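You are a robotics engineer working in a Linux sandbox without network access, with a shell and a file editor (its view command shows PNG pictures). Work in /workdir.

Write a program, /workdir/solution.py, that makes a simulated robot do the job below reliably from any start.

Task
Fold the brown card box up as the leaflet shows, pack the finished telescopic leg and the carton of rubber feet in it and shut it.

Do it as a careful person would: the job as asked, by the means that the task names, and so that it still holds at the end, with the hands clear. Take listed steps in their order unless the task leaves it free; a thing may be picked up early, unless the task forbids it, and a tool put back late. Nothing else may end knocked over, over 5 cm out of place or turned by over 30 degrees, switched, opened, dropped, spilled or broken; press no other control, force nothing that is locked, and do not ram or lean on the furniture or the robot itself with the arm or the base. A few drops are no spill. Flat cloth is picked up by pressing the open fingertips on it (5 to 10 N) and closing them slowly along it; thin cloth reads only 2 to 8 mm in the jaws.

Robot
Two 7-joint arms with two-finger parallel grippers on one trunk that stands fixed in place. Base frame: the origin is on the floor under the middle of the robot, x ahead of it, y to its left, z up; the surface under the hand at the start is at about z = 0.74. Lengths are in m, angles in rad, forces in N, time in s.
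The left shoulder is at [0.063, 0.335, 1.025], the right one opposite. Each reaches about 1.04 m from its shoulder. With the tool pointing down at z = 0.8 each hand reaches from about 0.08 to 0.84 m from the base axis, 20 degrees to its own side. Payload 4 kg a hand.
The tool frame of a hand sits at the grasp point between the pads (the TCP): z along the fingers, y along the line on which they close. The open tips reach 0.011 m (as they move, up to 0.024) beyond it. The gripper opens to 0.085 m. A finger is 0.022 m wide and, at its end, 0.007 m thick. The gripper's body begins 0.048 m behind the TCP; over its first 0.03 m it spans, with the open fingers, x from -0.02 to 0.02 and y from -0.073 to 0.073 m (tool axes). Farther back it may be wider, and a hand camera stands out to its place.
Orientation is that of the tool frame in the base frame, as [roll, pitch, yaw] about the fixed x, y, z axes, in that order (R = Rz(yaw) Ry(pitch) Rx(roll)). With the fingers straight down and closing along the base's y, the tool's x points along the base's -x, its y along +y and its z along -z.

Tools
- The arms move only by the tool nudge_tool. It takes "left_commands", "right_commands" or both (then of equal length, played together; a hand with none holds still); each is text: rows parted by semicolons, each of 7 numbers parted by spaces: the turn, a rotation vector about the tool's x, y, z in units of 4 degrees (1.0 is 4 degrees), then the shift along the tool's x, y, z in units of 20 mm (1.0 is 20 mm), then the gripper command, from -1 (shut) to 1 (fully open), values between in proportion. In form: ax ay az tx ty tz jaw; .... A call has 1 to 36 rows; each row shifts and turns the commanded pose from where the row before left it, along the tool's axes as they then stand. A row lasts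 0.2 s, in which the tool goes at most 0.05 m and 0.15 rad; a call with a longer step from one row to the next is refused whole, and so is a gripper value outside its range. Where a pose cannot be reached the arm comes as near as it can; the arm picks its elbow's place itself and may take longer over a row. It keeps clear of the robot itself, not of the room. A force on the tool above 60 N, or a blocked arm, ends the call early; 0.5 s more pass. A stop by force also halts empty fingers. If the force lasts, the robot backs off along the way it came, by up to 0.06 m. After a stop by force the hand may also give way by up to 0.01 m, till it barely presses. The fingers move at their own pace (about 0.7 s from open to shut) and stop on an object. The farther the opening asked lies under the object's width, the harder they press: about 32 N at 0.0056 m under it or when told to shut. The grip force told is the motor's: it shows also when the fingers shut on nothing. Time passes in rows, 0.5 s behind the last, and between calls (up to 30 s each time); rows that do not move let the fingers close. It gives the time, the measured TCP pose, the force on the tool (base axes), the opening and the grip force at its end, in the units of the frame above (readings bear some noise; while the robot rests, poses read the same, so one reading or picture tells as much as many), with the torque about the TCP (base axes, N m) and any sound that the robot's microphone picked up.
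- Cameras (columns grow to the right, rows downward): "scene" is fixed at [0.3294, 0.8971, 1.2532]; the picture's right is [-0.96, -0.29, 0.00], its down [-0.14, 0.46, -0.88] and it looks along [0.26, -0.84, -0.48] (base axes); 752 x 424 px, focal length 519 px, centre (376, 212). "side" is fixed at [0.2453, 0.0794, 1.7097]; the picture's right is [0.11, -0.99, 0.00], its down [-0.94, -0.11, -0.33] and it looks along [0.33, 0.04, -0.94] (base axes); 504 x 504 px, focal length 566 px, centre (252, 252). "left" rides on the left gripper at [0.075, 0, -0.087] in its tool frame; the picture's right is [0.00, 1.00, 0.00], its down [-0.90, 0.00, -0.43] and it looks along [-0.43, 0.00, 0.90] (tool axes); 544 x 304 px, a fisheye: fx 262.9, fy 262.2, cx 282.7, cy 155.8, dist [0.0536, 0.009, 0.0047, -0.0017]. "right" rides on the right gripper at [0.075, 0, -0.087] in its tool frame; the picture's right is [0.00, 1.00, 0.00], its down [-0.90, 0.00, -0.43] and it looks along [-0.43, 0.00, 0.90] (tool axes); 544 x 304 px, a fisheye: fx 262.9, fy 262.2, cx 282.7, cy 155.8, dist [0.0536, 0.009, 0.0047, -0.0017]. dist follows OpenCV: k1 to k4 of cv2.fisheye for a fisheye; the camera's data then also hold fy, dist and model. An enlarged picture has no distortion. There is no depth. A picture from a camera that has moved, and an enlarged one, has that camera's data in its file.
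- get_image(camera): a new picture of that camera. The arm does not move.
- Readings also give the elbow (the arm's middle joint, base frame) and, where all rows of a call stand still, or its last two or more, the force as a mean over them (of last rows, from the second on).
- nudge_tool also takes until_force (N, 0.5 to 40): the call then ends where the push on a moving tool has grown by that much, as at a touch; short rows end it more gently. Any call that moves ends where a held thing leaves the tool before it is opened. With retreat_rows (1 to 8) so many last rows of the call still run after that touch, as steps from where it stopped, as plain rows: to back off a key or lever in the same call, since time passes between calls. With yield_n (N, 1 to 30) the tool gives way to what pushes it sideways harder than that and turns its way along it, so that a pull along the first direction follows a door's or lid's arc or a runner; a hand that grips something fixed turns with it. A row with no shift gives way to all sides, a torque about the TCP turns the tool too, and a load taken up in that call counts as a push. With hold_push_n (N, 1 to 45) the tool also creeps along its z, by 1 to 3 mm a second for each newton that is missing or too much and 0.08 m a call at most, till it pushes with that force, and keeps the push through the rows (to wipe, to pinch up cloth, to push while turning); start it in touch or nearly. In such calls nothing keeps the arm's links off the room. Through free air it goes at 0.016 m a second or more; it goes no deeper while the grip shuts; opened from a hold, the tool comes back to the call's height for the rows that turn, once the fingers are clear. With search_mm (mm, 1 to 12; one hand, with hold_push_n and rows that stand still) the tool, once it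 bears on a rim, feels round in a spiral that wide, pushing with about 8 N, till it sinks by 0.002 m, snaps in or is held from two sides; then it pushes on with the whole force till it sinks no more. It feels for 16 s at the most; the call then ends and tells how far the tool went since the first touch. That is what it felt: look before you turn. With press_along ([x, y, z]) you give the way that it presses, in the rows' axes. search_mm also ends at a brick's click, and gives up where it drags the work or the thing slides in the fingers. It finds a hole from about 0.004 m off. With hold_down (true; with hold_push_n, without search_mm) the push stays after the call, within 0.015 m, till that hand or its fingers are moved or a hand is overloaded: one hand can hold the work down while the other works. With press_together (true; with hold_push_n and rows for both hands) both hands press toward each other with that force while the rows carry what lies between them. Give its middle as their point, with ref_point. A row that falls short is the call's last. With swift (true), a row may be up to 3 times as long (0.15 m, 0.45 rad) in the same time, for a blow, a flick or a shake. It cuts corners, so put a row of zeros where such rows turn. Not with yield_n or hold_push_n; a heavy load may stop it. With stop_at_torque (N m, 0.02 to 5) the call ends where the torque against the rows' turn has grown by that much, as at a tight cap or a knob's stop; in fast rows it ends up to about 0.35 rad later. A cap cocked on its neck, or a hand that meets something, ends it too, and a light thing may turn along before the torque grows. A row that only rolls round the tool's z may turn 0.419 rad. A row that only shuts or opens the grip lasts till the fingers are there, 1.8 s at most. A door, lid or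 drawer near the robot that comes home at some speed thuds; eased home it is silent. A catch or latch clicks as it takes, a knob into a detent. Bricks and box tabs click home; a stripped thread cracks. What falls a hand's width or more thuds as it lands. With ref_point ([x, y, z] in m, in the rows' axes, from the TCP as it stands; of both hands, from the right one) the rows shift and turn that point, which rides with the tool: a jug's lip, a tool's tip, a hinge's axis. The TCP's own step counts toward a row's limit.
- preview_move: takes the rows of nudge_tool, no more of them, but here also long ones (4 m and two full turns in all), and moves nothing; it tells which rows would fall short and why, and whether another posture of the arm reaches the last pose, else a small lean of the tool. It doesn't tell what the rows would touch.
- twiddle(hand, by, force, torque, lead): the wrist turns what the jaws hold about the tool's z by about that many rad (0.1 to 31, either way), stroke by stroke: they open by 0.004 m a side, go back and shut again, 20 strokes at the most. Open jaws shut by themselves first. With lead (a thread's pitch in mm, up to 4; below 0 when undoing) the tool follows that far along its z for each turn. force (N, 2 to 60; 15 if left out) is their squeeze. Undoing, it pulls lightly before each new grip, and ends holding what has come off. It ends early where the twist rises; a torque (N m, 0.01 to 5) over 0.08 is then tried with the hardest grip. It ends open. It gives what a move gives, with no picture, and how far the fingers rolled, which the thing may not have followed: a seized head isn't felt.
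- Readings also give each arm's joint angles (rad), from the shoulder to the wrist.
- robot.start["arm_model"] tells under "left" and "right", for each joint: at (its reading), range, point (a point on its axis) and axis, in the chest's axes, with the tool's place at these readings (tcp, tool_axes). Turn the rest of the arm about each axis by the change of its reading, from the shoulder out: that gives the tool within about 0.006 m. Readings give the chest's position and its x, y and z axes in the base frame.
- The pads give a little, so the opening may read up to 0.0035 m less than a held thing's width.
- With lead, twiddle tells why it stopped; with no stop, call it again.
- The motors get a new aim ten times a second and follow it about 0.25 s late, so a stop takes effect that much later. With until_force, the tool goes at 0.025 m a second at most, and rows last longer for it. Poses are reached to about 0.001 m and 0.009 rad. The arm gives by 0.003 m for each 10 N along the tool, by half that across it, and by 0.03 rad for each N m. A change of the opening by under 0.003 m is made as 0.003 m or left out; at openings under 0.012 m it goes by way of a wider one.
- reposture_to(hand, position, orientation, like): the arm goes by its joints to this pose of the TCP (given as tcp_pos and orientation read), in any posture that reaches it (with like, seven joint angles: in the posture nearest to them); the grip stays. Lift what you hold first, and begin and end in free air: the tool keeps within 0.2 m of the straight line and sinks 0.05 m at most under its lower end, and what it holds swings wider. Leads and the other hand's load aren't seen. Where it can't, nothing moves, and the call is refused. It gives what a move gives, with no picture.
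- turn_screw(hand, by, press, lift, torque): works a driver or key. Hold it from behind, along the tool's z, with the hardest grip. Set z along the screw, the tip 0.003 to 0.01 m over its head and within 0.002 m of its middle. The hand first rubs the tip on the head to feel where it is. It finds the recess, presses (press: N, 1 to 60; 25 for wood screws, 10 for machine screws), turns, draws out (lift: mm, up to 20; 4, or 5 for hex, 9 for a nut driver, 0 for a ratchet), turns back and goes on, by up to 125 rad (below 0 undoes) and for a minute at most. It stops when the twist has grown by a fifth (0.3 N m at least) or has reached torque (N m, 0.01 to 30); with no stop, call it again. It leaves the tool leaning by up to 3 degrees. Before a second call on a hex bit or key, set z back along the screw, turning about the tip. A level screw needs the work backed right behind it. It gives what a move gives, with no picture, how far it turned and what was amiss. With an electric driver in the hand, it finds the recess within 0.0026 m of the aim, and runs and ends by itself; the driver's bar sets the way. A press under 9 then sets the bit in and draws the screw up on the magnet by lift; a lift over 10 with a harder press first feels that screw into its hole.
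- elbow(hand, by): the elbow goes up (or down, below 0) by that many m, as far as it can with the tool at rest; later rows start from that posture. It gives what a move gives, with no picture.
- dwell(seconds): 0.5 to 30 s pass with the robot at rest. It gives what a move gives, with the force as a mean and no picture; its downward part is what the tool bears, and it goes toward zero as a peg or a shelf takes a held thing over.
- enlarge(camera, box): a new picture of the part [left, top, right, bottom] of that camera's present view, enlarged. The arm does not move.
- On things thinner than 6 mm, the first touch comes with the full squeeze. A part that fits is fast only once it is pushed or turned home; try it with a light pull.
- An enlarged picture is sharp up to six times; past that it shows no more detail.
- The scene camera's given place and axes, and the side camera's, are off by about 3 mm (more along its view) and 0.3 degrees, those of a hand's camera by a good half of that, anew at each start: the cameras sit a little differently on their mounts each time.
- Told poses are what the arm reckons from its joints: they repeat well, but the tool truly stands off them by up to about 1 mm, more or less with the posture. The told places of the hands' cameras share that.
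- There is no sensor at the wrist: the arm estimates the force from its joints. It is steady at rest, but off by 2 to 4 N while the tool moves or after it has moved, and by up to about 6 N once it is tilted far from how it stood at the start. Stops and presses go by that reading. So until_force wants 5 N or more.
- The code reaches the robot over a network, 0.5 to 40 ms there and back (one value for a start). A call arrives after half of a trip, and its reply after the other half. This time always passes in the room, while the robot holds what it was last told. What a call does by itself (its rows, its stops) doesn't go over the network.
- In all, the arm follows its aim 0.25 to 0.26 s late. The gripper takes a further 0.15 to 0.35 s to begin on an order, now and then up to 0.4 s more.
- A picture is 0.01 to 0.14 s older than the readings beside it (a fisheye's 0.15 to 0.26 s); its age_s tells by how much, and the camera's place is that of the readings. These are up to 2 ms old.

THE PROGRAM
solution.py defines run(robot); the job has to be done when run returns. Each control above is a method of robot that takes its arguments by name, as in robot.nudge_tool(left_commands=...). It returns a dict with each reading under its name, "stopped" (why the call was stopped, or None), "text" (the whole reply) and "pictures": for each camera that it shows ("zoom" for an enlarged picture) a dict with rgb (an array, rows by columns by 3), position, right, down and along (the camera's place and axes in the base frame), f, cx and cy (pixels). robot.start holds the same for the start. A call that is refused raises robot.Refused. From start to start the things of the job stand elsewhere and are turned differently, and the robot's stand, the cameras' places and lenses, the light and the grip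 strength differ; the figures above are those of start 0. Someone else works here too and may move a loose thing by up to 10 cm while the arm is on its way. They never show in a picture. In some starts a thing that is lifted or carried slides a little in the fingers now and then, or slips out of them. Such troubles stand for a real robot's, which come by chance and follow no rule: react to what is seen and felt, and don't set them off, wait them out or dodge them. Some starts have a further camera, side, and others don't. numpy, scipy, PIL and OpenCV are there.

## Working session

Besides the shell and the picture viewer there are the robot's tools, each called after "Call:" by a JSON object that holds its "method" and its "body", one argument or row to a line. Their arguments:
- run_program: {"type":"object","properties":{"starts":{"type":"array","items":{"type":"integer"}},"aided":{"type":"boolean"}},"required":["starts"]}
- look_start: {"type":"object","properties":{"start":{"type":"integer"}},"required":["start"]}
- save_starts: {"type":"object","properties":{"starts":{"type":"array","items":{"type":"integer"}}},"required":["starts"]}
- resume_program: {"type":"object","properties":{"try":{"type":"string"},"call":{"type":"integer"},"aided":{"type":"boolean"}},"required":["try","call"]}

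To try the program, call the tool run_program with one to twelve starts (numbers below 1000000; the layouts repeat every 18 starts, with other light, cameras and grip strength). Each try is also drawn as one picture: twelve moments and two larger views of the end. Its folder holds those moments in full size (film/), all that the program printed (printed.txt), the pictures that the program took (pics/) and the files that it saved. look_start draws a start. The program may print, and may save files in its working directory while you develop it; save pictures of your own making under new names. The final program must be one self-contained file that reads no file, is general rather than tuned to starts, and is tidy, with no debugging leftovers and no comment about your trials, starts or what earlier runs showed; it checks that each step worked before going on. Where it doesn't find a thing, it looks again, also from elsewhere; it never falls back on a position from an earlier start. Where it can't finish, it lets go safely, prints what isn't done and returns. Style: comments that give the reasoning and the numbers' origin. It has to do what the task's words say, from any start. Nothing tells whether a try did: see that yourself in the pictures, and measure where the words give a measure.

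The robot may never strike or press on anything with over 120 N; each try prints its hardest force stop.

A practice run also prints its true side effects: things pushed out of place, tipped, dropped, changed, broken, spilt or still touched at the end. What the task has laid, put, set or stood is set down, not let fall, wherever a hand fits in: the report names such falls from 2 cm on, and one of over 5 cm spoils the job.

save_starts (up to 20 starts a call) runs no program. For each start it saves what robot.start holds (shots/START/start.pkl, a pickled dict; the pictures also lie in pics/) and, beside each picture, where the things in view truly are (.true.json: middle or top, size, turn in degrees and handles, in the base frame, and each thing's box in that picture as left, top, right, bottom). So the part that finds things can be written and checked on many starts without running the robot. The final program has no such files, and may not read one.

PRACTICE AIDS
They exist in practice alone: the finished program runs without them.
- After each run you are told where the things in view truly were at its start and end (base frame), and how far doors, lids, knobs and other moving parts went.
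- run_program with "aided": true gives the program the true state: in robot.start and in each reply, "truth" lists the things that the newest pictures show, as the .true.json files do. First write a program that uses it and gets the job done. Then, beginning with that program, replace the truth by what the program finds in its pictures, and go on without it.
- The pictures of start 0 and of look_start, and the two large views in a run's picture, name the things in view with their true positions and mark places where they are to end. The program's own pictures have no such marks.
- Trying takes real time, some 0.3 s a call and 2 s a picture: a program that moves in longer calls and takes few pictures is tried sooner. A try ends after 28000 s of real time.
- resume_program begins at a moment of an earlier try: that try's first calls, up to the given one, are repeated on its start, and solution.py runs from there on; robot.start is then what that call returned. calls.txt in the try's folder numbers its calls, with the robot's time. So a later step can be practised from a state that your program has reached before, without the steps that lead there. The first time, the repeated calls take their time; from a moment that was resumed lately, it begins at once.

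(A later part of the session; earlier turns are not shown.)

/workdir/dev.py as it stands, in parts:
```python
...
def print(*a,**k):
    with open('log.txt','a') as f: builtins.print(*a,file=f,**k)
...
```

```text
truly, at the end (base frame, m): brown card box middle [0.428, 0.189, 0.741], turned -50.0 degrees; finished telescopic leg middle [0.456, 0.215, 0.754], turned -50.0 degrees; brown card box inside top [0.429, 0.19, 0.743], turned -50.0 degrees; carton of rubber feet middle [0.423, 0.186, 0.754], turned -50.0 degrees; brown card box left back ear middle [0.433, 0.282, 0.768], turned to 89.5 degrees (shut 90.0, open 0.0); brown card box left lid wing middle [0.371, 0.263, 0.776], turned to 88.1 degrees (shut 90.0, open 0.0); brown card box wall top middle [0.379, 0.149, 0.795], turned to 87.9 degrees (shut 90.0, open 0.0); brown card box left side middle [0.366, 0.263, 0.768], turned to 89.9 degrees (shut 90.0, open 0.0); brown card box right lid wing middle [0.49, 0.121, 0.776], turned to 88.0 degrees (shut 90.0, open 0.0); brown card box lid flap middle [0.385, 0.154, 0.774], turned to 88.0 degrees (shut 90.0, open 0.0); brown card box front wall middle [0.376, 0.146, 0.768], turned to 89.5 degrees (shut 90.0, open 0.0); brown card box right side middle [0.49, 0.115, 0.768], turned to 89.7 degrees (shut 90.0, open 0.0); brown card box inner wall middle [0.382, 0.151, 0.769], turned to 91.3 degrees (shut 90.0, open 0.0); brown card box lid middle [0.433, 0.194, 0.795], turned to 91.6 degrees (shut 90.0, open 0.0); brown card box back wall middle [0.48, 0.233, 0.768], turned to 87.5 degrees (shut 90.0, open 0.0); order board middle [0.461, -0.148, 0.752], turned -177.0 degrees
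truly, parts that move: brown card box right back ear turns from 90 (shut) to 0 (open) degrees: 0 at the start, -27.9 to 149.3 on the way, 89.5 at the end; brown card box back wall turns from 90 (shut) to 0 (open) degrees: -0 at the start, -0.6 to 90.8 on the way, 87.5 at the end; brown card box right side turns from 90 (shut) to 0 (open) degrees: -0 at the start, -0 to 146.7 on the way, 89.7 at the end; brown card box right lid wing turns from 90 (shut) to 0 (open) degrees: 0 at the start, 0 to 148.8 on the way, 88 at the end; brown card box lid turns from 90 (shut) to 0 (open) degrees: -0 at the start, -0.5 to 91.6 on the way, 91.6 at the end; brown card box right front ear turns from 90 (shut) to 0 (open) degrees: -0 at the start, -27.9 to 152.2 on the way, 89.6 at the end; brown card box front wall turns from 90 (shut) to 0 (open) degrees: -0 at the start, -0 to 90.7 on the way, 89.5 at the end; brown card box left back ear turns from 90 (shut) to 0 (open) degrees: 0 at the start, -36.6 to 152.3 on the way, 89.5 at the end
The box is folded, packed and shut.

start 106: the program ran to its end; ended at 825 s after 491 calls; force stops 0; side effects: none; picture: runs/072_start106/film.png
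truly, at the start (base frame, m): brown card box middle [0.469, 0.199, 0.741], turned -95.0 degrees; finished telescopic leg middle [0.434, -0.114, 0.76], turned 19.0 degrees; brown card box inside top [0.47, 0.198, 0.743], turned -95.0 degrees; carton of rubber feet middle [0.45, -0.174, 0.76], turned 19.0 degrees; order board middle [0.45, -0.143, 0.752], turned -71.0 degrees; brown card box front wall middle [0.376, 0.207, 0.741], turned to -0.0 degrees (shut 90.0, open 0.0); brown card box wall top middle [0.346, 0.209, 0.741], turned to -0.0 degrees (shut 90.0, open 0.0); brown card box right side middle [0.458, 0.076, 0.741], turned to -0.0 degrees (shut 90.0, open 0.0); brown card box right front ear middle [0.366, 0.084, 0.741], turned to -0.0 degrees (shut 90.0, open 0.0); brown card box inner wall middle [0.317, 0.212, 0.741], turned to 0.0 degrees (shut 90.0, open 0.0); brown card box back wall middle [0.562, 0.191, 0.741], turned to -0.0 degrees (shut 90.0, open 0.0); brown card box right back ear middle [0.55, 0.068, 0.741], turned to 0.0 degrees (shut 90.0, open 0.0); brown card box left side middle [0.479, 0.321, 0.741], turned to -0.0 degrees (shut 90.0, open 0.0); brown card box left front ear middle [0.387, 0.329, 0.741], turned to -0.0 degrees (shut 90.0, open 0.0); brown card box left back ear middle [0.571, 0.313, 0.741], turned to 0.0 degrees (shut 90.0, open 0.0); brown card box lid middle [0.649, 0.183, 0.741], turned to -0.0 degrees (shut 90.0, open 0.0)
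truly, at the end (base frame, m): brown card box middle [0.429, 0.188, 0.741], turned -50.0 degrees; finished telescopic leg middle [0.455, 0.209, 0.754], turned -49.0 degrees; brown card box inside top [0.43, 0.189, 0.743], turned -50.0 degrees; carton of rubber feet middle [0.42, 0.181, 0.754], turned -49.0 degrees; brown card box left back ear middle [0.433, 0.28, 0.768], turned to 89.5 degrees (shut 90.0, open 0.0); brown card box left lid wing middle [0.371, 0.261, 0.776], turned to 88.0 degrees (shut 90.0, open 0.0); brown card box wall top middle [0.38, 0.147, 0.795], turned to 84.6 degrees (shut 90.0, open 0.0); brown card box left side middle [0.366, 0.261, 0.768], turned to 89.6 degrees (shut 90.0, open 0.0); brown card box right lid wing middle [0.492, 0.12, 0.776], turned to 88.0 degrees (shut 90.0, open 0.0); brown card box lid flap middle [0.387, 0.152, 0.775], turned to 88.2 degrees (shut 90.0, open 0.0); brown card box front wall middle [0.378, 0.144, 0.768], turned to 89.5 degrees (shut 90.0, open 0.0); brown card box inner wall middle [0.383, 0.149, 0.769], turned to 94.6 degrees (shut 90.0, open 0.0); brown card box right side middle [0.491, 0.114, 0.768], turned to 89.5 degrees (shut 90.0, open 0.0); brown card box lid middle [0.434, 0.193, 0.796], turned to 91.4 degrees (shut 90.0, open 0.0); brown card box back wall middle [0.48, 0.232, 0.768], turned to 87.5 degrees (shut 90.0, open 0.0); order board middle [0.45, -0.143, 0.752], turned -71.0 degrees
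truly, parts that move: brown card box front wall turns from 90 (shut) to 0 (open) degrees: -0 at the start, -0 to 91 on the way, 89.5 at the end; brown card box wall top turns from 90 (shut) to 0 (open) degrees: -0 at the start, -6 to 97.3 on the way, 84.6 at the end; brown card box right side turns from 90 (shut) to 0 (open) degrees: -0 at the start, -0 to 146.8 on the way, 89.5 at the end; brown card box right front ear turns from 90 (shut) to 0 (open) degrees: -0 at the start, -27.9 to 150.3 on the way, 89.6 at the end; brown card box inner wall turns from 90 (shut) to 0 (open) degrees: 0 at the start, -8.7 to 108.1 on the way, 94.6 at the end; brown card box back wall turns from 90 (shut) to 0 (open) degrees: -0 at the start, -0.8 to 90.5 on the way, 87.5 at the end; brown card box right back ear turns from 90 (shut) to 0 (open) degrees: 0 at the start, -27.9 to 150.6 on the way, 89.5 at the end; brown card box left side turns from 90 (shut) to 0 (open) degrees: -0 at the start, -0 to 147.2 on the way, 89.6 at the end
The box is folded, packed and shut.

start 107: the program ran to its end; ended at 959 s after 587 calls; force stops 0; side effects: none; picture: runs/072_start107/film.png
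truly, at the start (base frame, m): brown card box middle [0.527, 0.189, 0.741], turned -7.0 degrees; finished telescopic leg middle [0.462, -0.165, 0.76], turned 4.0 degrees; brown card box inside top [0.527, 0.19, 0.743], turned -7.0 degrees; carton of rubber feet middle [0.462, -0.227, 0.76], turned 4.0 degrees; order board middle [0.47, -0.196, 0.752], turned -86.0 degrees; brown card box back wall middle [0.538, 0.281, 0.741], turned to -0.0 degrees (shut 90.0, open 0.0); brown card box left back ear middle [0.416, 0.295, 0.741], turned to 0.0 degrees (shut 90.0, open 0.0); brown card box left side middle [0.404, 0.204, 0.741], turned to -0.0 degrees (shut 90.0, open 0.0); brown card box lid middle [0.549, 0.369, 0.741], turned to -0.0 degrees (shut 90.0, open 0.0); brown card box left lid wing middle [0.438, 0.385, 0.741], turned to 0.0 degrees (shut 90.0, open 0.0); brown card box front wall middle [0.515, 0.096, 0.741], turned to -0.0 degrees (shut 90.0, open 0.0); brown card box left front ear middle [0.393, 0.112, 0.741], turned to -0.0 degrees (shut 90.0, open 0.0); brown card box inner wall middle [0.508, 0.037, 0.741], turned to 0.0 degrees (shut 90.0, open 0.0); brown card box right back ear middle [0.66, 0.266, 0.741], turned to 0.0 degrees (shut 90.0, open 0.0); brown card box right side middle [0.649, 0.174, 0.741], turned to -0.0 degrees (shut 90.0, open 0.0); brown card box wall top middle [0.512, 0.066, 0.741], turned to -0.0 degrees (shut 90.0, open 0.0)
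truly, at the end (base frame, m): brown card box middle [0.431, 0.191, 0.741], turned -50.0 degrees; finished telescopic leg middle [0.458, 0.217, 0.754], turned -51.0 degrees; brown card box inside top [0.432, 0.192, 0.743], turned -50.0 degrees; carton of rubber feet middle [0.426, 0.185, 0.754], turned -50.0 degrees; brown card box left back ear middle [0.437, 0.284, 0.768], turned to 89.5 degrees (shut 90.0, open 0.0); brown card box left lid wing middle [0.375, 0.265, 0.776], turned to 88.1 degrees (shut 90.0, open 0.0); brown card box wall top middle [0.382, 0.151, 0.795], turned to 84.5 degrees (shut 90.0, open 0.0); brown card box left side middle [0.369, 0.266, 0.768], turned to 89.9 degrees (shut 90.0, open 0.0); brown card box right lid wing middle [0.493, 0.122, 0.776], turned to 88.0 degrees (shut 90.0, open 0.0); brown card box right side middle [0.492, 0.117, 0.768], turned to 89.4 degrees (shut 90.0, open 0.0); brown card box lid flap middle [0.388, 0.156, 0.774], turned to 88.1 degrees (shut 90.0, open 0.0); brown card box front wall middle [0.379, 0.149, 0.768], turned to 89.5 degrees (shut 90.0, open 0.0); brown card box inner wall middle [0.385, 0.153, 0.769], turned to 94.6 degrees (shut 90.0, open 0.0); brown card box lid middle [0.436, 0.196, 0.795], turned to 91.5 degrees (shut 90.0, open 0.0); brown card box back wall middle [0.483, 0.235, 0.768], turned to 87.5 degrees (shut 90.0, open 0.0); brown card box right back ear middle [0.523, 0.18, 0.768], turned to 89.4 degrees (shut 90.0, open 0.0)
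truly, parts that move: brown card box back wall turns from 90 (shut) to 0 (open) degrees: -0 at the start, -1 to 90.5 on the way, 87.5 at the end; brown card box left back ear turns from 90 (shut) to 0 (open) degrees: 0 at the start, -37.4 to 149.4 on the way, 89.5 at the end; brown card box left side turns from 90 (shut) to 0 (open) degrees: -0 at the start, -0 to 149.1 on the way, 89.9 at the end; brown card box lid turns from 90 (shut) to 0 (open) degrees: -0 at the start, -0.5 to 91.5 on the way, 91.5 at the end; brown card box left lid wing turns from 90 (shut) to 0 (open) degrees: 0 at the start, -0.1 to 150.1 on the way, 88.1 at the end; brown card box front wall turns from 90 (shut) to 0 (open) degrees: -0 at the start, -0 to 90.6 on the way, 89.5 at the end; brown card box left front ear turns from 90 (shut) to 0 (open) degrees: -0 at the start, -37.5 to 149.4 on the way, 89.6 at the end; brown card box inner wall turns from 90 (shut) to 0 (open) degrees: 0 at the start, -9.5 to 109.8 on the way, 94.6 at the end
leg and carton packed: the leg has met something above the floor
The box is folded, packed and shut.

start 108: the program ran to its end; ended at 864 s after 525 calls; force stops 0; side effects: none; picture: runs/072_start108/film.png
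truly, at the start (base frame, m): brown card box middle [0.522, 0.211, 0.741], turned -55.0 degrees; finished telescopic leg middle [0.57, -0.09, 0.76], turned -58.0 degrees; brown card box inside top [0.523, 0.212, 0.743], turned -55.0 degrees; carton of rubber feet middle [0.516, -0.119, 0.76], turned -58.0 degrees; brown card box left back ear middle [0.526, 0.364, 0.741], turned to 0.0 degrees (shut 90.0, open 0.0); brown card box left lid wing middle [0.608, 0.408, 0.741], turned to 0.0 degrees (shut 90.0, open 0.0); brown card box left side middle [0.451, 0.311, 0.741], turned to -0.0 degrees (shut 90.0, open 0.0); brown card box back wall middle [0.598, 0.264, 0.741], turned to -0.0 degrees (shut 90.0, open 0.0); brown card box lid middle [0.67, 0.315, 0.741], turned to -0.0 degrees (shut 90.0, open 0.0); order board middle [0.546, -0.112, 0.752], turned -148.0 degrees; brown card box lid flap middle [0.738, 0.363, 0.741], turned to 0.0 degrees (shut 90.0, open 0.0); brown card box left front ear middle [0.375, 0.258, 0.741], turned to -0.0 degrees (shut 90.0, open 0.0); brown card box right front ear middle [0.517, 0.057, 0.741], turned to -0.0 degrees (shut 90.0, open 0.0); brown card box right lid wing middle [0.737, 0.226, 0.741], turned to 0.0 degrees (shut 90.0, open 0.0); brown card box front wall middle [0.445, 0.157, 0.741], turned to -0.0 degrees (shut 90.0, open 0.0); brown card box right back ear middle [0.668, 0.163, 0.741], turned to 0.0 degrees (shut 90.0, open 0.0)
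truly, at the end (base frame, m): brown card box middle [0.427, 0.189, 0.741], turned -50.0 degrees; finished telescopic leg middle [0.454, 0.212, 0.754], turned -50.0 degrees; brown card box inside top [0.429, 0.19, 0.743], turned -50.0 degrees; carton of rubber feet middle [0.421, 0.183, 0.754], turned -50.0 degrees; brown card box left back ear middle [0.433, 0.281, 0.768], turned to 89.5 degrees (shut 90.0, open 0.0); brown card box left lid wing middle [0.371, 0.262, 0.775], turned to 88.1 degrees (shut 90.0, open 0.0); brown card box wall top middle [0.378, 0.148, 0.795], turned to 84.2 degrees (shut 90.0, open 0.0); brown card box left side middle [0.366, 0.263, 0.768], turned to 90.0 degrees (shut 90.0, open 0.0); brown card box right lid wing middle [0.49, 0.12, 0.775], turned to 88.0 degrees (shut 90.0, open 0.0); brown card box right side middle [0.489, 0.114, 0.768], turned to 89.8 degrees (shut 90.0, open 0.0); brown card box front wall middle [0.376, 0.146, 0.768], turned to 89.5 degrees (shut 90.0, open 0.0); brown card box lid flap middle [0.385, 0.153, 0.773], turned to 87.5 degrees (shut 90.0, open 0.0); brown card box inner wall middle [0.381, 0.15, 0.769], turned to 94.9 degrees (shut 90.0, open 0.0); brown card box lid middle [0.433, 0.193, 0.795], turned to 92.2 degrees (shut 90.0, open 0.0); brown card box back wall middle [0.479, 0.232, 0.768], turned to 87.6 degrees (shut 90.0, open 0.0); brown card box right back ear middle [0.519, 0.177, 0.768], turned to 89.5 degrees (shut 90.0, open 0.0)
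truly, parts that move: brown card box left back ear turns from 90 (shut) to 0 (open) degrees: 0 at the start, -39.7 to 151.1 on the way, 89.5 at the end; brown card box left lid wing turns from 90 (shut) to 0 (open) degrees: 0 at the start, -0.1 to 150.4 on the way, 88.1 at the end; brown card box left side turns from 90 (shut) to 0 (open) degrees: -0 at the start, -0 to 149.7 on the way, 90 at the end; brown card box back wall turns from 90 (shut) to 0 (open) degrees: -0 at the start, -1 to 90.6 on the way, 87.6 at the end; brown card box lid turns from 90 (shut) to 0 (open) degrees: -0 at the start, -0.6 to 92.2 on the way, 92.2 at the end; brown card box lid flap turns from 90 (shut) to 0 (open) degrees: 0 at the start, 0 to 108.6 on the way, 87.5 at the end; brown card box left front ear turns from 90 (shut) to 0 (open) degrees: -0 at the start, -39.8 to 148.4 on the way, 89.6 at the end; brown card box right front ear turns from 90 (shut) to 0 (open) degrees: -0 at the start, -28 to 149.7 on the way, 89.6 at the end
The box is folded, packed and shut.

start 109: the program ran to its end; ended at 891 s after 554 calls; force stops 0; side effects: none; picture: runs/072_start109/film.png
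truly, at the start (base frame, m): brown card box middle [0.38, 0.163, 0.741], turned -61.0 degrees; finished telescopic leg middle [0.449, -0.098, 0.76], turned 22.0 degrees; brown card box inside top [0.382, 0.164, 0.743], turned -61.0 degrees; carton of rubber feet middle [0.469, -0.157, 0.76], turned 22.0 degrees; brown card box left lid wing middle [0.486, 0.351, 0.741], turned to 0.0 degrees (shut 90.0, open 0.0); brown card box lid middle [0.538, 0.252, 0.741], turned to -0.0 degrees (shut 90.0, open 0.0); brown card box lid flap middle [0.611, 0.293, 0.741], turned to 0.0 degrees (shut 90.0, open 0.0); brown card box left back ear middle [0.401, 0.316, 0.741], turned to 0.0 degrees (shut 90.0, open 0.0); brown card box back wall middle [0.461, 0.209, 0.741], turned to -0.0 degrees (shut 90.0, open 0.0); brown card box right lid wing middle [0.595, 0.156, 0.741], turned to 0.0 degrees (shut 90.0, open 0.0); brown card box left side middle [0.32, 0.271, 0.741], turned to 0.0 degrees (shut 90.0, open 0.0); order board middle [0.467, -0.126, 0.752], turned -68.0 degrees; brown card box right back ear middle [0.521, 0.101, 0.741], turned to 0.0 degrees (shut 90.0, open 0.0); brown card box right front ear middle [0.359, 0.011, 0.741], turned to -0.0 degrees (shut 90.0, open 0.0); brown card box right side middle [0.44, 0.056, 0.741], turned to -0.0 degrees (shut 90.0, open 0.0); brown card box left front ear middle [0.239, 0.225, 0.741], turned to -0.0 degrees (shut 90.0, open 0.0)
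truly, at the end (base frame, m): brown card box middle [0.428, 0.185, 0.741], turned -52.0 degrees; finished telescopic leg middle [0.456, 0.21, 0.754], turned -52.0 degrees; brown card box inside top [0.429, 0.186, 0.743], turned -52.0 degrees; carton of rubber feet middle [0.422, 0.18, 0.754], turned -52.0 degrees; brown card box left back ear middle [0.437, 0.277, 0.768], turned to 89.5 degrees (shut 90.0, open 0.0); brown card box left lid wing middle [0.374, 0.261, 0.775], turned to 88.1 degrees (shut 90.0, open 0.0); brown card box wall top middle [0.378, 0.146, 0.795], turned to 89.5 degrees (shut 90.0, open 0.0); brown card box left side middle [0.369, 0.262, 0.768], turned to 90.0 degrees (shut 90.0, open 0.0); brown card box right lid wing middle [0.488, 0.115, 0.775], turned to 88.1 degrees (shut 90.0, open 0.0); brown card box right side middle [0.487, 0.109, 0.768], turned to 90.0 degrees (shut 90.0, open 0.0); brown card box front wall middle [0.375, 0.144, 0.768], turned to 89.5 degrees (shut 90.0, open 0.0); brown card box lid flap middle [0.384, 0.151, 0.773], turned to 87.4 degrees (shut 90.0, open 0.0); brown card box inner wall middle [0.381, 0.149, 0.768], turned to 89.7 degrees (shut 90.0, open 0.0); brown card box lid middle [0.434, 0.19, 0.795], turned to 92.3 degrees (shut 90.0, open 0.0); brown card box back wall middle [0.481, 0.227, 0.768], turned to 87.6 degrees (shut 90.0, open 0.0); order board middle [0.467, -0.126, 0.752], turned -68.0 degrees
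truly, parts that move: brown card box left lid wing turns from 90 (shut) to 0 (open) degrees: 0 at the start, -0.1 to 149.5 on the way, 88.1 at the end; brown card box lid turns from 90 (shut) to 0 (open) degrees: -0 at the start, -0.5 to 92.3 on the way, 92.3 at the end; brown card box lid flap turns from 90 (shut) to 0 (open) degrees: 0 at the start, 0 to 110.6 on the way, 87.4 at the end; brown card box left back ear turns from 90 (shut) to 0 (open) degrees: 0 at the start, -36.1 to 148.6 on the way, 89.5 at the end; brown card box back wall turns from 90 (shut) to 0 (open) degrees: -0 at the start, -1.2 to 90.6 on the way, 87.6 at the end; brown card box right lid wing turns from 90 (shut) to 0 (open) degrees: 0 at the start, 0 to 150.3 on the way, 88.1 at the end; brown card box left side turns from 90 (shut) to 0 (open) degrees: 0 at the start, 0 to 148.8 on the way, 90 at the end; brown card box right back ear turns from 90 (shut) to 0 (open) degrees: 0 at the start, -36 to 151.4 on the way, 89.5 at the end
leg and carton packed: stopped in row 7 (right hand): the held thing left the tool; the commanded pose is now the measured one
The box is folded, packed and shut.

start 110: the program ran to its end; ended at 892 s after 547 calls; force stops 0; side effects: none; picture: runs/072_start110/film.png
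truly, at the start (base frame, m): brown card box middle [0.564, 0.173, 0.741], turned -9.0 degrees; finished telescopic leg middle [0.588, -0.169, 0.76], turned -26.0 degrees; brown card box inside top [0.565, 0.174, 0.743], turned -9.0 degrees; carton of rubber feet middle [0.557, -0.223, 0.76], turned -26.0 degrees; brown card box left back ear middle [0.458, 0.284, 0.741], turned to 0.0 degrees (shut 90.0, open 0.0); brown card box left side middle [0.443, 0.192, 0.741], turned to -0.0 degrees (shut 90.0, open 0.0); brown card box back wall middle [0.579, 0.265, 0.741], turned to -0.0 degrees (shut 90.0, open 0.0); order board middle [0.579, -0.2, 0.752], turned -116.0 degrees; brown card box left lid wing middle [0.483, 0.372, 0.741], turned to 0.0 degrees (shut 90.0, open 0.0); brown card box left front ear middle [0.428, 0.101, 0.741], turned to -0.0 degrees (shut 90.0, open 0.0); brown card box lid middle [0.593, 0.352, 0.741], turned to -0.0 degrees (shut 90.0, open 0.0); brown card box front wall middle [0.55, 0.081, 0.741], turned to -0.0 degrees (shut 90.0, open 0.0); brown card box wall top middle [0.545, 0.051, 0.741], turned to -0.0 degrees (shut 90.0, open 0.0); brown card box right back ear middle [0.701, 0.245, 0.741], turned to 0.0 degrees (shut 90.0, open 0.0); brown card box right side middle [0.686, 0.153, 0.741], turned to -0.0 degrees (shut 90.0, open 0.0); brown card box lid flap middle [0.606, 0.434, 0.741], turned to 0.0 degrees (shut 90.0, open 0.0)
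truly, at the end (base frame, m): brown card box middle [0.43, 0.192, 0.741], turned -50.0 degrees; finished telescopic leg middle [0.458, 0.215, 0.754], turned -50.0 degrees; brown card box inside top [0.432, 0.193, 0.743], turned -50.0 degrees; carton of rubber feet middle [0.422, 0.185, 0.754], turned -50.0 degrees; brown card box left back ear middle [0.436, 0.284, 0.768], turned to 89.5 degrees (shut 90.0, open 0.0); brown card box left lid wing middle [0.374, 0.266, 0.776], turned to 88.1 degrees (shut 90.0, open 0.0); brown card box wall top middle [0.381, 0.151, 0.795], turned to 85.9 degrees (shut 90.0, open 0.0); brown card box left side middle [0.368, 0.266, 0.768], turned to 90.0 degrees (shut 90.0, open 0.0); brown card box right lid wing middle [0.493, 0.123, 0.776], turned to 88.0 degrees (shut 90.0, open 0.0); brown card box lid flap middle [0.388, 0.157, 0.775], turned to 88.5 degrees (shut 90.0, open 0.0); brown card box front wall middle [0.379, 0.149, 0.768], turned to 89.5 degrees (shut 90.0, open 0.0); brown card box right side middle [0.492, 0.118, 0.768], turned to 89.8 degrees (shut 90.0, open 0.0); brown card box inner wall middle [0.384, 0.154, 0.769], turned to 93.3 degrees (shut 90.0, open 0.0); brown card box lid middle [0.436, 0.197, 0.796], turned to 91.1 degrees (shut 90.0, open 0.0); brown card box back wall middle [0.482, 0.236, 0.768], turned to 87.5 degrees (shut 90.0, open 0.0); brown card box right back ear middle [0.522, 0.181, 0.768], turned to 89.5 degrees (shut 90.0, open 0.0)
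truly, parts that move: brown card box left back ear turns from 90 (shut) to 0 (open) degrees: 0 at the start, -38.8 to 148.3 on the way, 89.5 at the end; brown card box left side turns from 90 (shut) to 0 (open) degrees: -0 at the start, -0 to 149.5 on the way, 90 at the end; brown card box back wall turns from 90 (shut) to 0 (open) degrees: -0 at the start, -1 to 90.5 on the way, 87.5 at the end; brown card box left lid wing turns from 90 (shut) to 0 (open) degrees: 0 at the start, -0.1 to 150.7 on the way, 88.1 at the end; brown card box left front ear turns from 90 (shut) to 0 (open) degrees: -0 at the start, -38.9 to 148.7 on the way, 89.6 at the end; brown card box lid turns from 90 (shut) to 0 (open) degrees: -0 at the start, -0.5 to 91.1 on the way, 91.1 at the end; brown card box front wall turns from 90 (shut) to 0 (open) degrees: -0 at the start, -0 to 90.8 on the way, 89.5 at the end; brown card box wall top turns from 90 (shut) to 0 (open) degrees: -0 at the start, -6.7 to 98.3 on the way, 85.9 at the end
The box is folded, packed and shut.

start 111: the program ran to its end; ended at 906 s after 549 calls; force stops 0; side effects: none; picture: runs/072_start111/film.png
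truly, at the start (base frame, m): brown card box middle [0.427, 0.155, 0.741], turned -84.0 degrees; finished telescopic leg middle [0.339, -0.197, 0.76], turned 91.0 degrees; brown card box inside top [0.429, 0.155, 0.743], turned -84.0 degrees; carton of rubber feet middle [0.401, -0.199, 0.76], turned 91.0 degrees; brown card box left back ear middle [0.506, 0.287, 0.741], turned to 0.0 degrees (shut 90.0, open 0.0); brown card box back wall middle [0.52, 0.164, 0.741], turned to -0.0 degrees (shut 90.0, open 0.0); brown card box left side middle [0.414, 0.277, 0.741], turned to 0.0 degrees (shut 90.0, open 0.0); brown card box left lid wing middle [0.599, 0.285, 0.741], turned to 0.0 degrees (shut 90.0, open 0.0); brown card box lid middle [0.607, 0.174, 0.741], turned to -0.0 degrees (shut 90.0, open 0.0); order board middle [0.371, -0.19, 0.752], turned 1.0 degrees; brown card box left front ear middle [0.322, 0.267, 0.741], turned to -0.0 degrees (shut 90.0, open 0.0); brown card box front wall middle [0.334, 0.145, 0.741], turned to -0.0 degrees (shut 90.0, open 0.0); brown card box right back ear middle [0.532, 0.042, 0.741], turned to 0.0 degrees (shut 90.0, open 0.0); brown card box lid flap middle [0.69, 0.182, 0.741], turned to 0.0 degrees (shut 90.0, open 0.0); brown card box right side middle [0.44, 0.032, 0.741], turned to 0.0 degrees (shut 90.0, open 0.0); brown card box wall top middle [0.305, 0.142, 0.741], turned to -0.0 degrees (shut 90.0, open 0.0)
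truly, at the end (base frame, m): brown card box middle [0.428, 0.188, 0.741], turned -50.0 degrees; finished telescopic leg middle [0.456, 0.212, 0.754], turned 130.0 degrees; brown card box inside top [0.429, 0.189, 0.743], turned -50.0 degrees; carton of rubber feet middle [0.421, 0.18, 0.754], turned 130.0 degrees; brown card box left back ear middle [0.434, 0.28, 0.768], turned to 89.5 degrees (shut 90.0, open 0.0); brown card box left lid wing middle [0.372, 0.262, 0.776], turned to 88.1 degrees (shut 90.0, open 0.0); brown card box wall top middle [0.379, 0.147, 0.795], turned to 84.5 degrees (shut 90.0, open 0.0); brown card box left side middle [0.366, 0.262, 0.768], turned to 89.9 degrees (shut 90.0, open 0.0); brown card box right lid wing middle [0.491, 0.12, 0.776], turned to 88.1 degrees (shut 90.0, open 0.0); brown card box lid flap middle [0.386, 0.153, 0.774], turned to 88.1 degrees (shut 90.0, open 0.0); brown card box front wall middle [0.377, 0.145, 0.768], turned to 89.5 degrees (shut 90.0, open 0.0); brown card box right side middle [0.49, 0.114, 0.768], turned to 89.9 degrees (shut 90.0, open 0.0); brown card box inner wall middle [0.382, 0.15, 0.769], turned to 94.7 degrees (shut 90.0, open 0.0); brown card box lid middle [0.434, 0.193, 0.795], turned to 91.6 degrees (shut 90.0, open 0.0); brown card box back wall middle [0.48, 0.232, 0.768], turned to 87.5 degrees (shut 90.0, open 0.0); brown card box right back ear middle [0.52, 0.177, 0.768], turned to 89.5 degrees (shut 90.0, open 0.0)
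truly, parts that move: brown card box left back ear turns from 90 (shut) to 0 (open) degrees: 0 at the start, -33.5 to 149.3 on the way, 89.5 at the end; brown card box back wall turns from 90 (shut) to 0 (open) degrees: -0 at the start, -0.8 to 90.6 on the way, 87.5 at the end; brown card box left side turns from 90 (shut) to 0 (open) degrees: 0 at the start, 0 to 148.2 on the way, 89.9 at the end; brown card box left lid wing turns from 90 (shut) to 0 (open) degrees: 0 at the start, -0.1 to 148.9 on the way, 88.1 at the end; brown card box lid turns from 90 (shut) to 0 (open) degrees: -0 at the start, -0.6 to 91.6 on the way, 91.6 at the end; brown card box left front ear turns from 90 (shut) to 0 (open) degrees: -0 at the start, -33.5 to 148.5 on the way, 89.6 at the end; brown card box front wall turns from 90 (shut) to 0 (open) degrees: -0 at the start, -0 to 90.7 on the way, 89.5 at the end; brown card box right back ear turns from 90 (shut) to 0 (open) degrees: 0 at the start, -28.9 to 149.5 on the way, 89.5 at the end
leg and carton packed: the carton has met something above the floor
The box is folded, packed and shut.
```

```bash
cd /workdir; for s in 107 109 111; do ls runs/072_start$s/pics | awk -F_ '$1>400' | grep png | tr '\n' ' '; echo; done; ls runs/072_start107 runs/072_start107/film
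```

```text
408_left.png 409_right.png 435_left.png 436_right.png 437_scene.png 462_left.png 463_right.png 464_scene.png 469_left.png 470_right.png 480_left.png 481_right.png 487_right.png 488_scene.png 489_side.png 492_right.png 495_right.png 499_right.png 508_right.png 509_left.png 510_scene.png 521_left.png 522_right.png 523_scene.png 524_side.png 528_right.png 529_scene.png 530_side.png 533_right.png 536_right.png 540_right.png 549_right.png 550_left.png 551_scene.png 557_right.png 558_left.png 562_right.png 563_scene.png 564_side.png 567_right.png 570_right.png 574_right.png 583_right.png 584_left.png 585_scene.png 591_right.png 592_left.png 598_left.png 599_right.png 607_left.png 608_right.png 609_scene.png 625_left.png 626_right.png 627_scene.png 
415_left.png 416_right.png 417_scene.png 442_left.png 443_right.png 444_scene.png 449_left.png 450_right.png 460_left.png 461_right.png 468_right.png 469_scene.png 470_side.png 473_right.png 476_right.png 480_right.png 489_right.png 490_left.png 491_scene.png 497_right.png 498_left.png 502_right.png 503_scene.png 504_side.png 507_right.png 510_right.png 514_right.png 525_left.png 526_right.png 527_scene.png 528_side.png 532_right.png 533_scene.png 534_side.png 537_right.png 540_right.png 544_right.png 553_right.png 554_left.png 555_scene.png 561_right.png 562_left.png 568_left.png 569_right.png 577_left.png 578_right.png 579_scene.png 594_left.png 595_right.png 596_scene.png 
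423_left.png 424_right.png 425_scene.png 430_left.png 431_right.png 442_left.png 443_right.png 450_right.png 451_scene.png 452_side.png 455_right.png 458_right.png 462_right.png 471_right.png 472_left.png 473_scene.png 479_right.png 480_left.png 484_right.png 485_scene.png 486_side.png 489_right.png 492_right.png 496_right.png 505_right.png 506_left.png 507_scene.png 518_left.png 519_right.png 520_scene.png 521_side.png 525_right.png 526_scene.png 527_side.png 530_right.png 533_right.png 537_right.png 546_right.png 547_left.png 548_scene.png 554_right.png 555_left.png 561_left.png 562_right.png 570_left.png 571_right.png 572_scene.png 588_left.png 589_right.png 590_scene.png 
runs/072_start107:
calls.txt
film
film.png
pics
printed.txt
solution.py

runs/072_start107/film:
00_0s.png
01_71s.png
02_120s.png
03_173s.png
04_248s.png
05_356s.png
06_486s.png
07_605s.png
08_709s.png
09_788s.png
10_859s.png
11_959s.png
```

View /workdir/runs/072_start107/film.png

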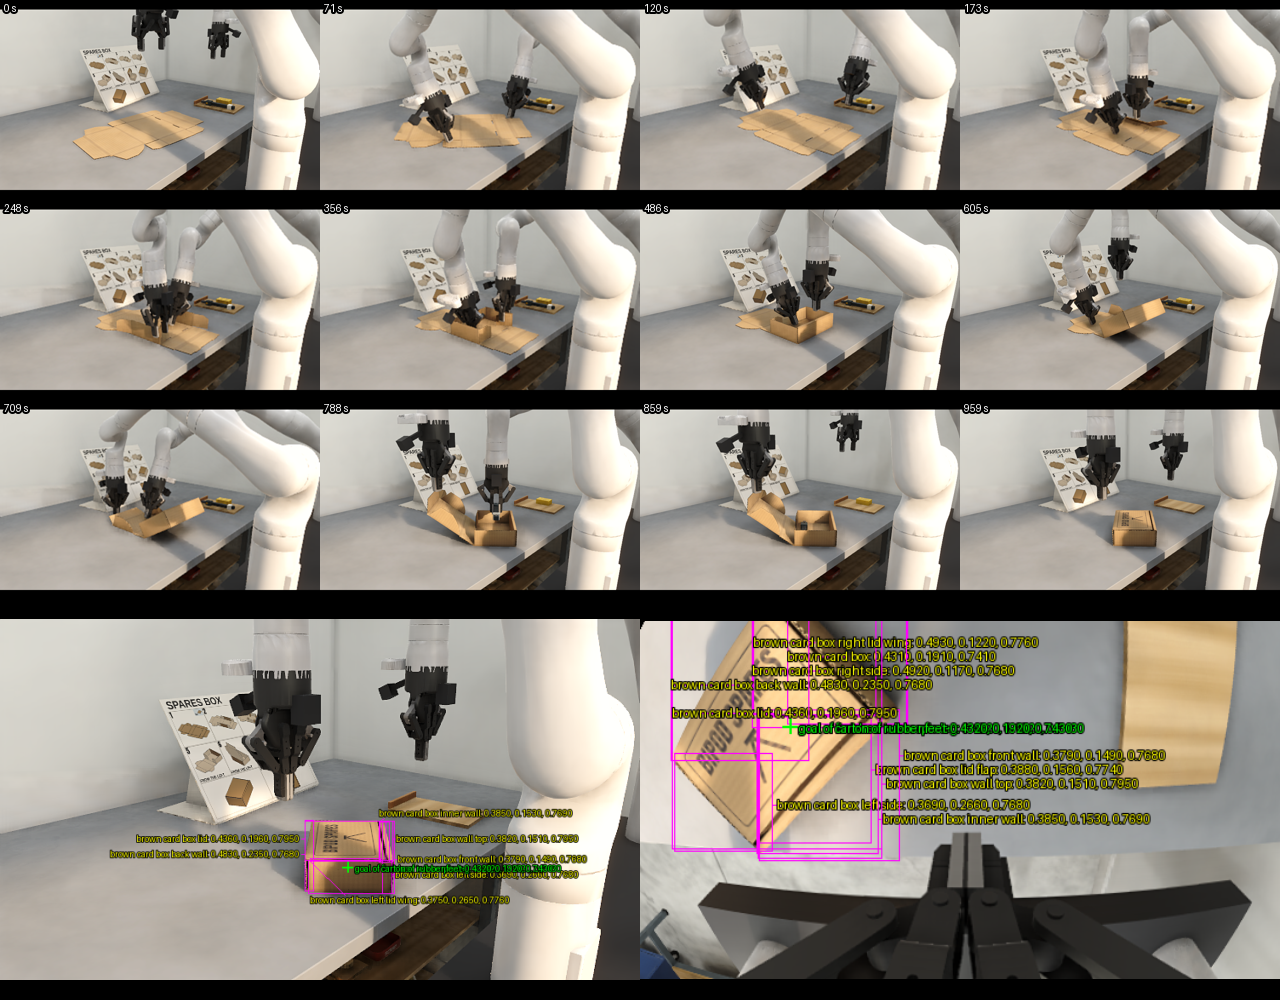

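```bash
cd /workdir && python - <<'E'
import cv2,numpy as np
rows=[]
for s,fs in ((107,['508_right','523_scene','549_right']),(109,['514_right','527_scene','537_right']),(111,['505_right','520_scene','546_right'])):
    ims=[]
    for f in fs:
        im=cv2.imread(f'runs/072_start{s}/pics/{f}.png'); im=cv2.resize(im,(544,304)); cv2.putText(im,f'{s} {f}',(5,18),0,.6,(0,0,255),2); ims.append(im)
    rows.append(np.hstack(ims))
cv2.imwrite('v1.png',np.vstack(rows))
E
for s in 107:508:522 109:514:526 111:505:519; do IFS=: read a b c <<<$s; echo $a; sed -n "${b},${c}p" runs/072_start$a/calls.txt | tr '\n' ';'; echo; done
```

```text
107
508 841.9 s dwell;509 842.0 s get_image;510 842.0 s get_image;511 842.1 s get_image;512 843.7 s nudge_tool;513 847.7 s nudge_tool;514 850.0 s nudge_tool;515 852.5 s nudge_tool;516 853.5 s dwell;517 853.6 s get_image;518 853.6 s get_image;519 854.5 s nudge_tool;520 857.8 s nudge_tool;521 858.8 s dwell;522 858.9 s get_image;
109
514 819.3 s nudge_tool;515 822.6 s nudge_tool;516 824.8 s nudge_tool;517 826.5 s nudge_tool;518 827.5 s dwell;519 827.5 s get_image;520 827.5 s get_image;521 830.9 s nudge_tool;522 835.8 s nudge_tool;523 837.5 s nudge_tool;524 839.0 s nudge_tool;525 840.0 s dwell;526 840.0 s get_image;
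111
505 833.8 s get_image;506 833.8 s get_image;507 833.9 s get_image;508 834.8 s nudge_tool;509 838.3 s nudge_tool;510 840.5 s nudge_tool;511 842.2 s nudge_tool;512 843.2 s dwell;513 843.3 s get_image;514 843.3 s get_image;515 846.8 s nudge_tool;516 851.9 s nudge_tool;517 853.5 s nudge_tool;518 855.0 s nudge_tool;519 856.0 s dwell;
```

View /workdir/v1.png

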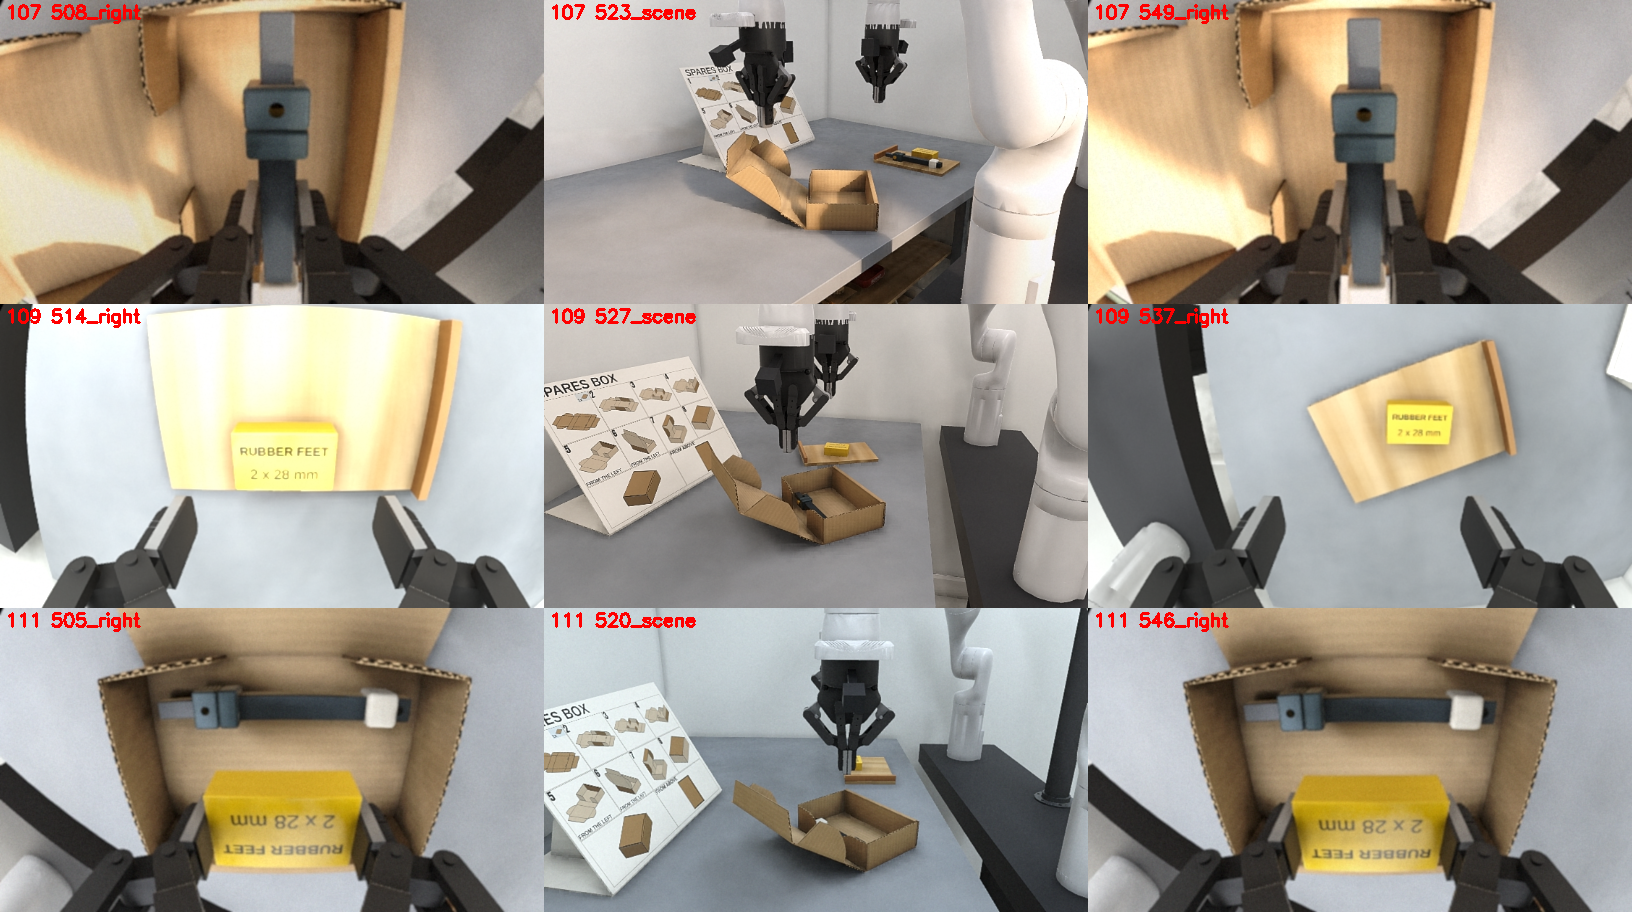

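```bash
cd /workdir && python - <<'E'
for s in (107,109,111,110):
    L=[l.split() for l in open(f'runs/072_start{s}/calls.txt') if l[0].isdigit()]
    n=len(L); out=[]; 
    for a,b in zip(L,L[1:]):
        if int(b[0])>n-135 and int(b[0])<n-30:
            k=b[3]; out.append('i' if k=='get_image' else 'd' if k=='dwell' else ' %s:%.1f '%(b[0],float(b[1])-float(a[1])))
    print(s,''.join(out)); print()
E
```

```text
107  453:1.3 di 456:2.4  457:1.4 di 460:1.6  461:1.9  462:2.4  463:1.1  464:2.1  465:1.4  466:2.7 diii 471:1.6  472:2.3  473:1.0  474:3.1  475:3.5  476:2.1  477:1.7  478:1.2  479:3.3 diiii 485:4.2  486:3.1 diii 491:2.4 di 494:1.4 di 497:2.1  498:1.4 di 501:1.6  502:1.9  503:2.2  504:1.1  505:2.1  506:1.2  507:2.7 diii 512:1.6  513:4.0  514:2.3  515:2.5 dii 519:0.9  520:3.3 diii 525:3.7 di 528:1.5 di 531:1.3  532:2.1 di 535:1.5  536:2.0  537:2.1  538:1.3  539:2.7  540:1.1  541:2.8 diii 546:1.0  547:3.4  548:2.1  549:1.7 dii 553:3.5  554:5.0  555:1.6  556:1.6 

109 i 421:0.9  422:4.5  423:0.7  424:2.1 diii 429:3.1 di 432:1.3 di 435:2.9  436:1.3 di 439:1.5  440:1.9  441:2.3  442:1.9  443:2.7  444:1.1  445:2.8 diii 450:2.4  451:3.9  452:1.9  453:1.7 dii 457:0.9  458:3.1 diii 463:4.3 di 466:1.4 di 469:1.5  470:1.3 di 473:1.5  474:1.9  475:2.3  476:1.1  477:1.6  478:2.2  479:1.6  480:1.9  481:5.3 diiii 487:4.7  488:3.1 diii 493:3.5 di 496:1.3 di 499:1.6  500:1.3 di 503:1.5  504:1.9  505:2.3  506:1.3  507:2.2  508:1.3  509:2.8 diii 514:0.8  515:3.3  516:2.2  517:1.7 dii 521:3.4  522:4.9  523:1.7 

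111  415:1.3 di 418:3.0  419:1.3 di 422:1.6  423:1.9  424:2.4  425:1.2  426:2.6  427:1.9  428:2.9 diii 433:1.8  434:3.7  435:2.2  436:1.8 dii 440:0.9  441:4.3 diii 446:2.0 di 449:1.3 di 452:1.5  453:1.5 di 456:1.5  457:2.0  458:2.1  459:1.1  460:2.6  461:1.1  462:2.9 diii 467:0.8  468:1.4  469:0.8  470:3.1  471:3.7  472:2.1  473:1.8  474:1.3  475:3.3 diiii 481:3.4  482:3.2 diii 487:2.1 di 490:1.5 di 493:1.7  494:1.5 di 497:1.6  498:2.1  499:2.3  500:1.2  501:2.5  502:1.2  503:2.7 diii 508:0.9  509:3.5  510:2.2  511:1.7 dii 515:3.5  516:5.1  517:1.6  518:1.5 

110  413:0.7  414:2.2  415:1.5  416:3.2  417:2.7 d 419:1.5  420:1.5 diii 425:1.1  426:1.7  427:3.3 dii 431:1.6  432:3.3  433:0.7  434:3.5  435:2.0  436:2.3  437:2.9  438:2.5  439:1.7 dii 443:0.8  444:4.5  445:0.7  446:2.2 diii 451:3.1 di 454:1.4 di 457:3.4  458:1.3 di 461:1.6  462:1.9  463:2.1  464:1.2  465:2.3  466:1.1  467:2.7 diii 472:1.7  473:3.9  474:2.1  475:2.5 dii 479:0.8  480:3.2 diii 485:3.7 di 488:1.3 di 491:1.5  492:1.3 di 495:1.5  496:2.0  497:2.3  498:1.1  499:2.9  500:1.2  501:2.7 diii 506:0.9  507:3.5  508:2.2  509:1.7 dii 513:0.9  514:3.4  515:4.9  516:1.7 
```

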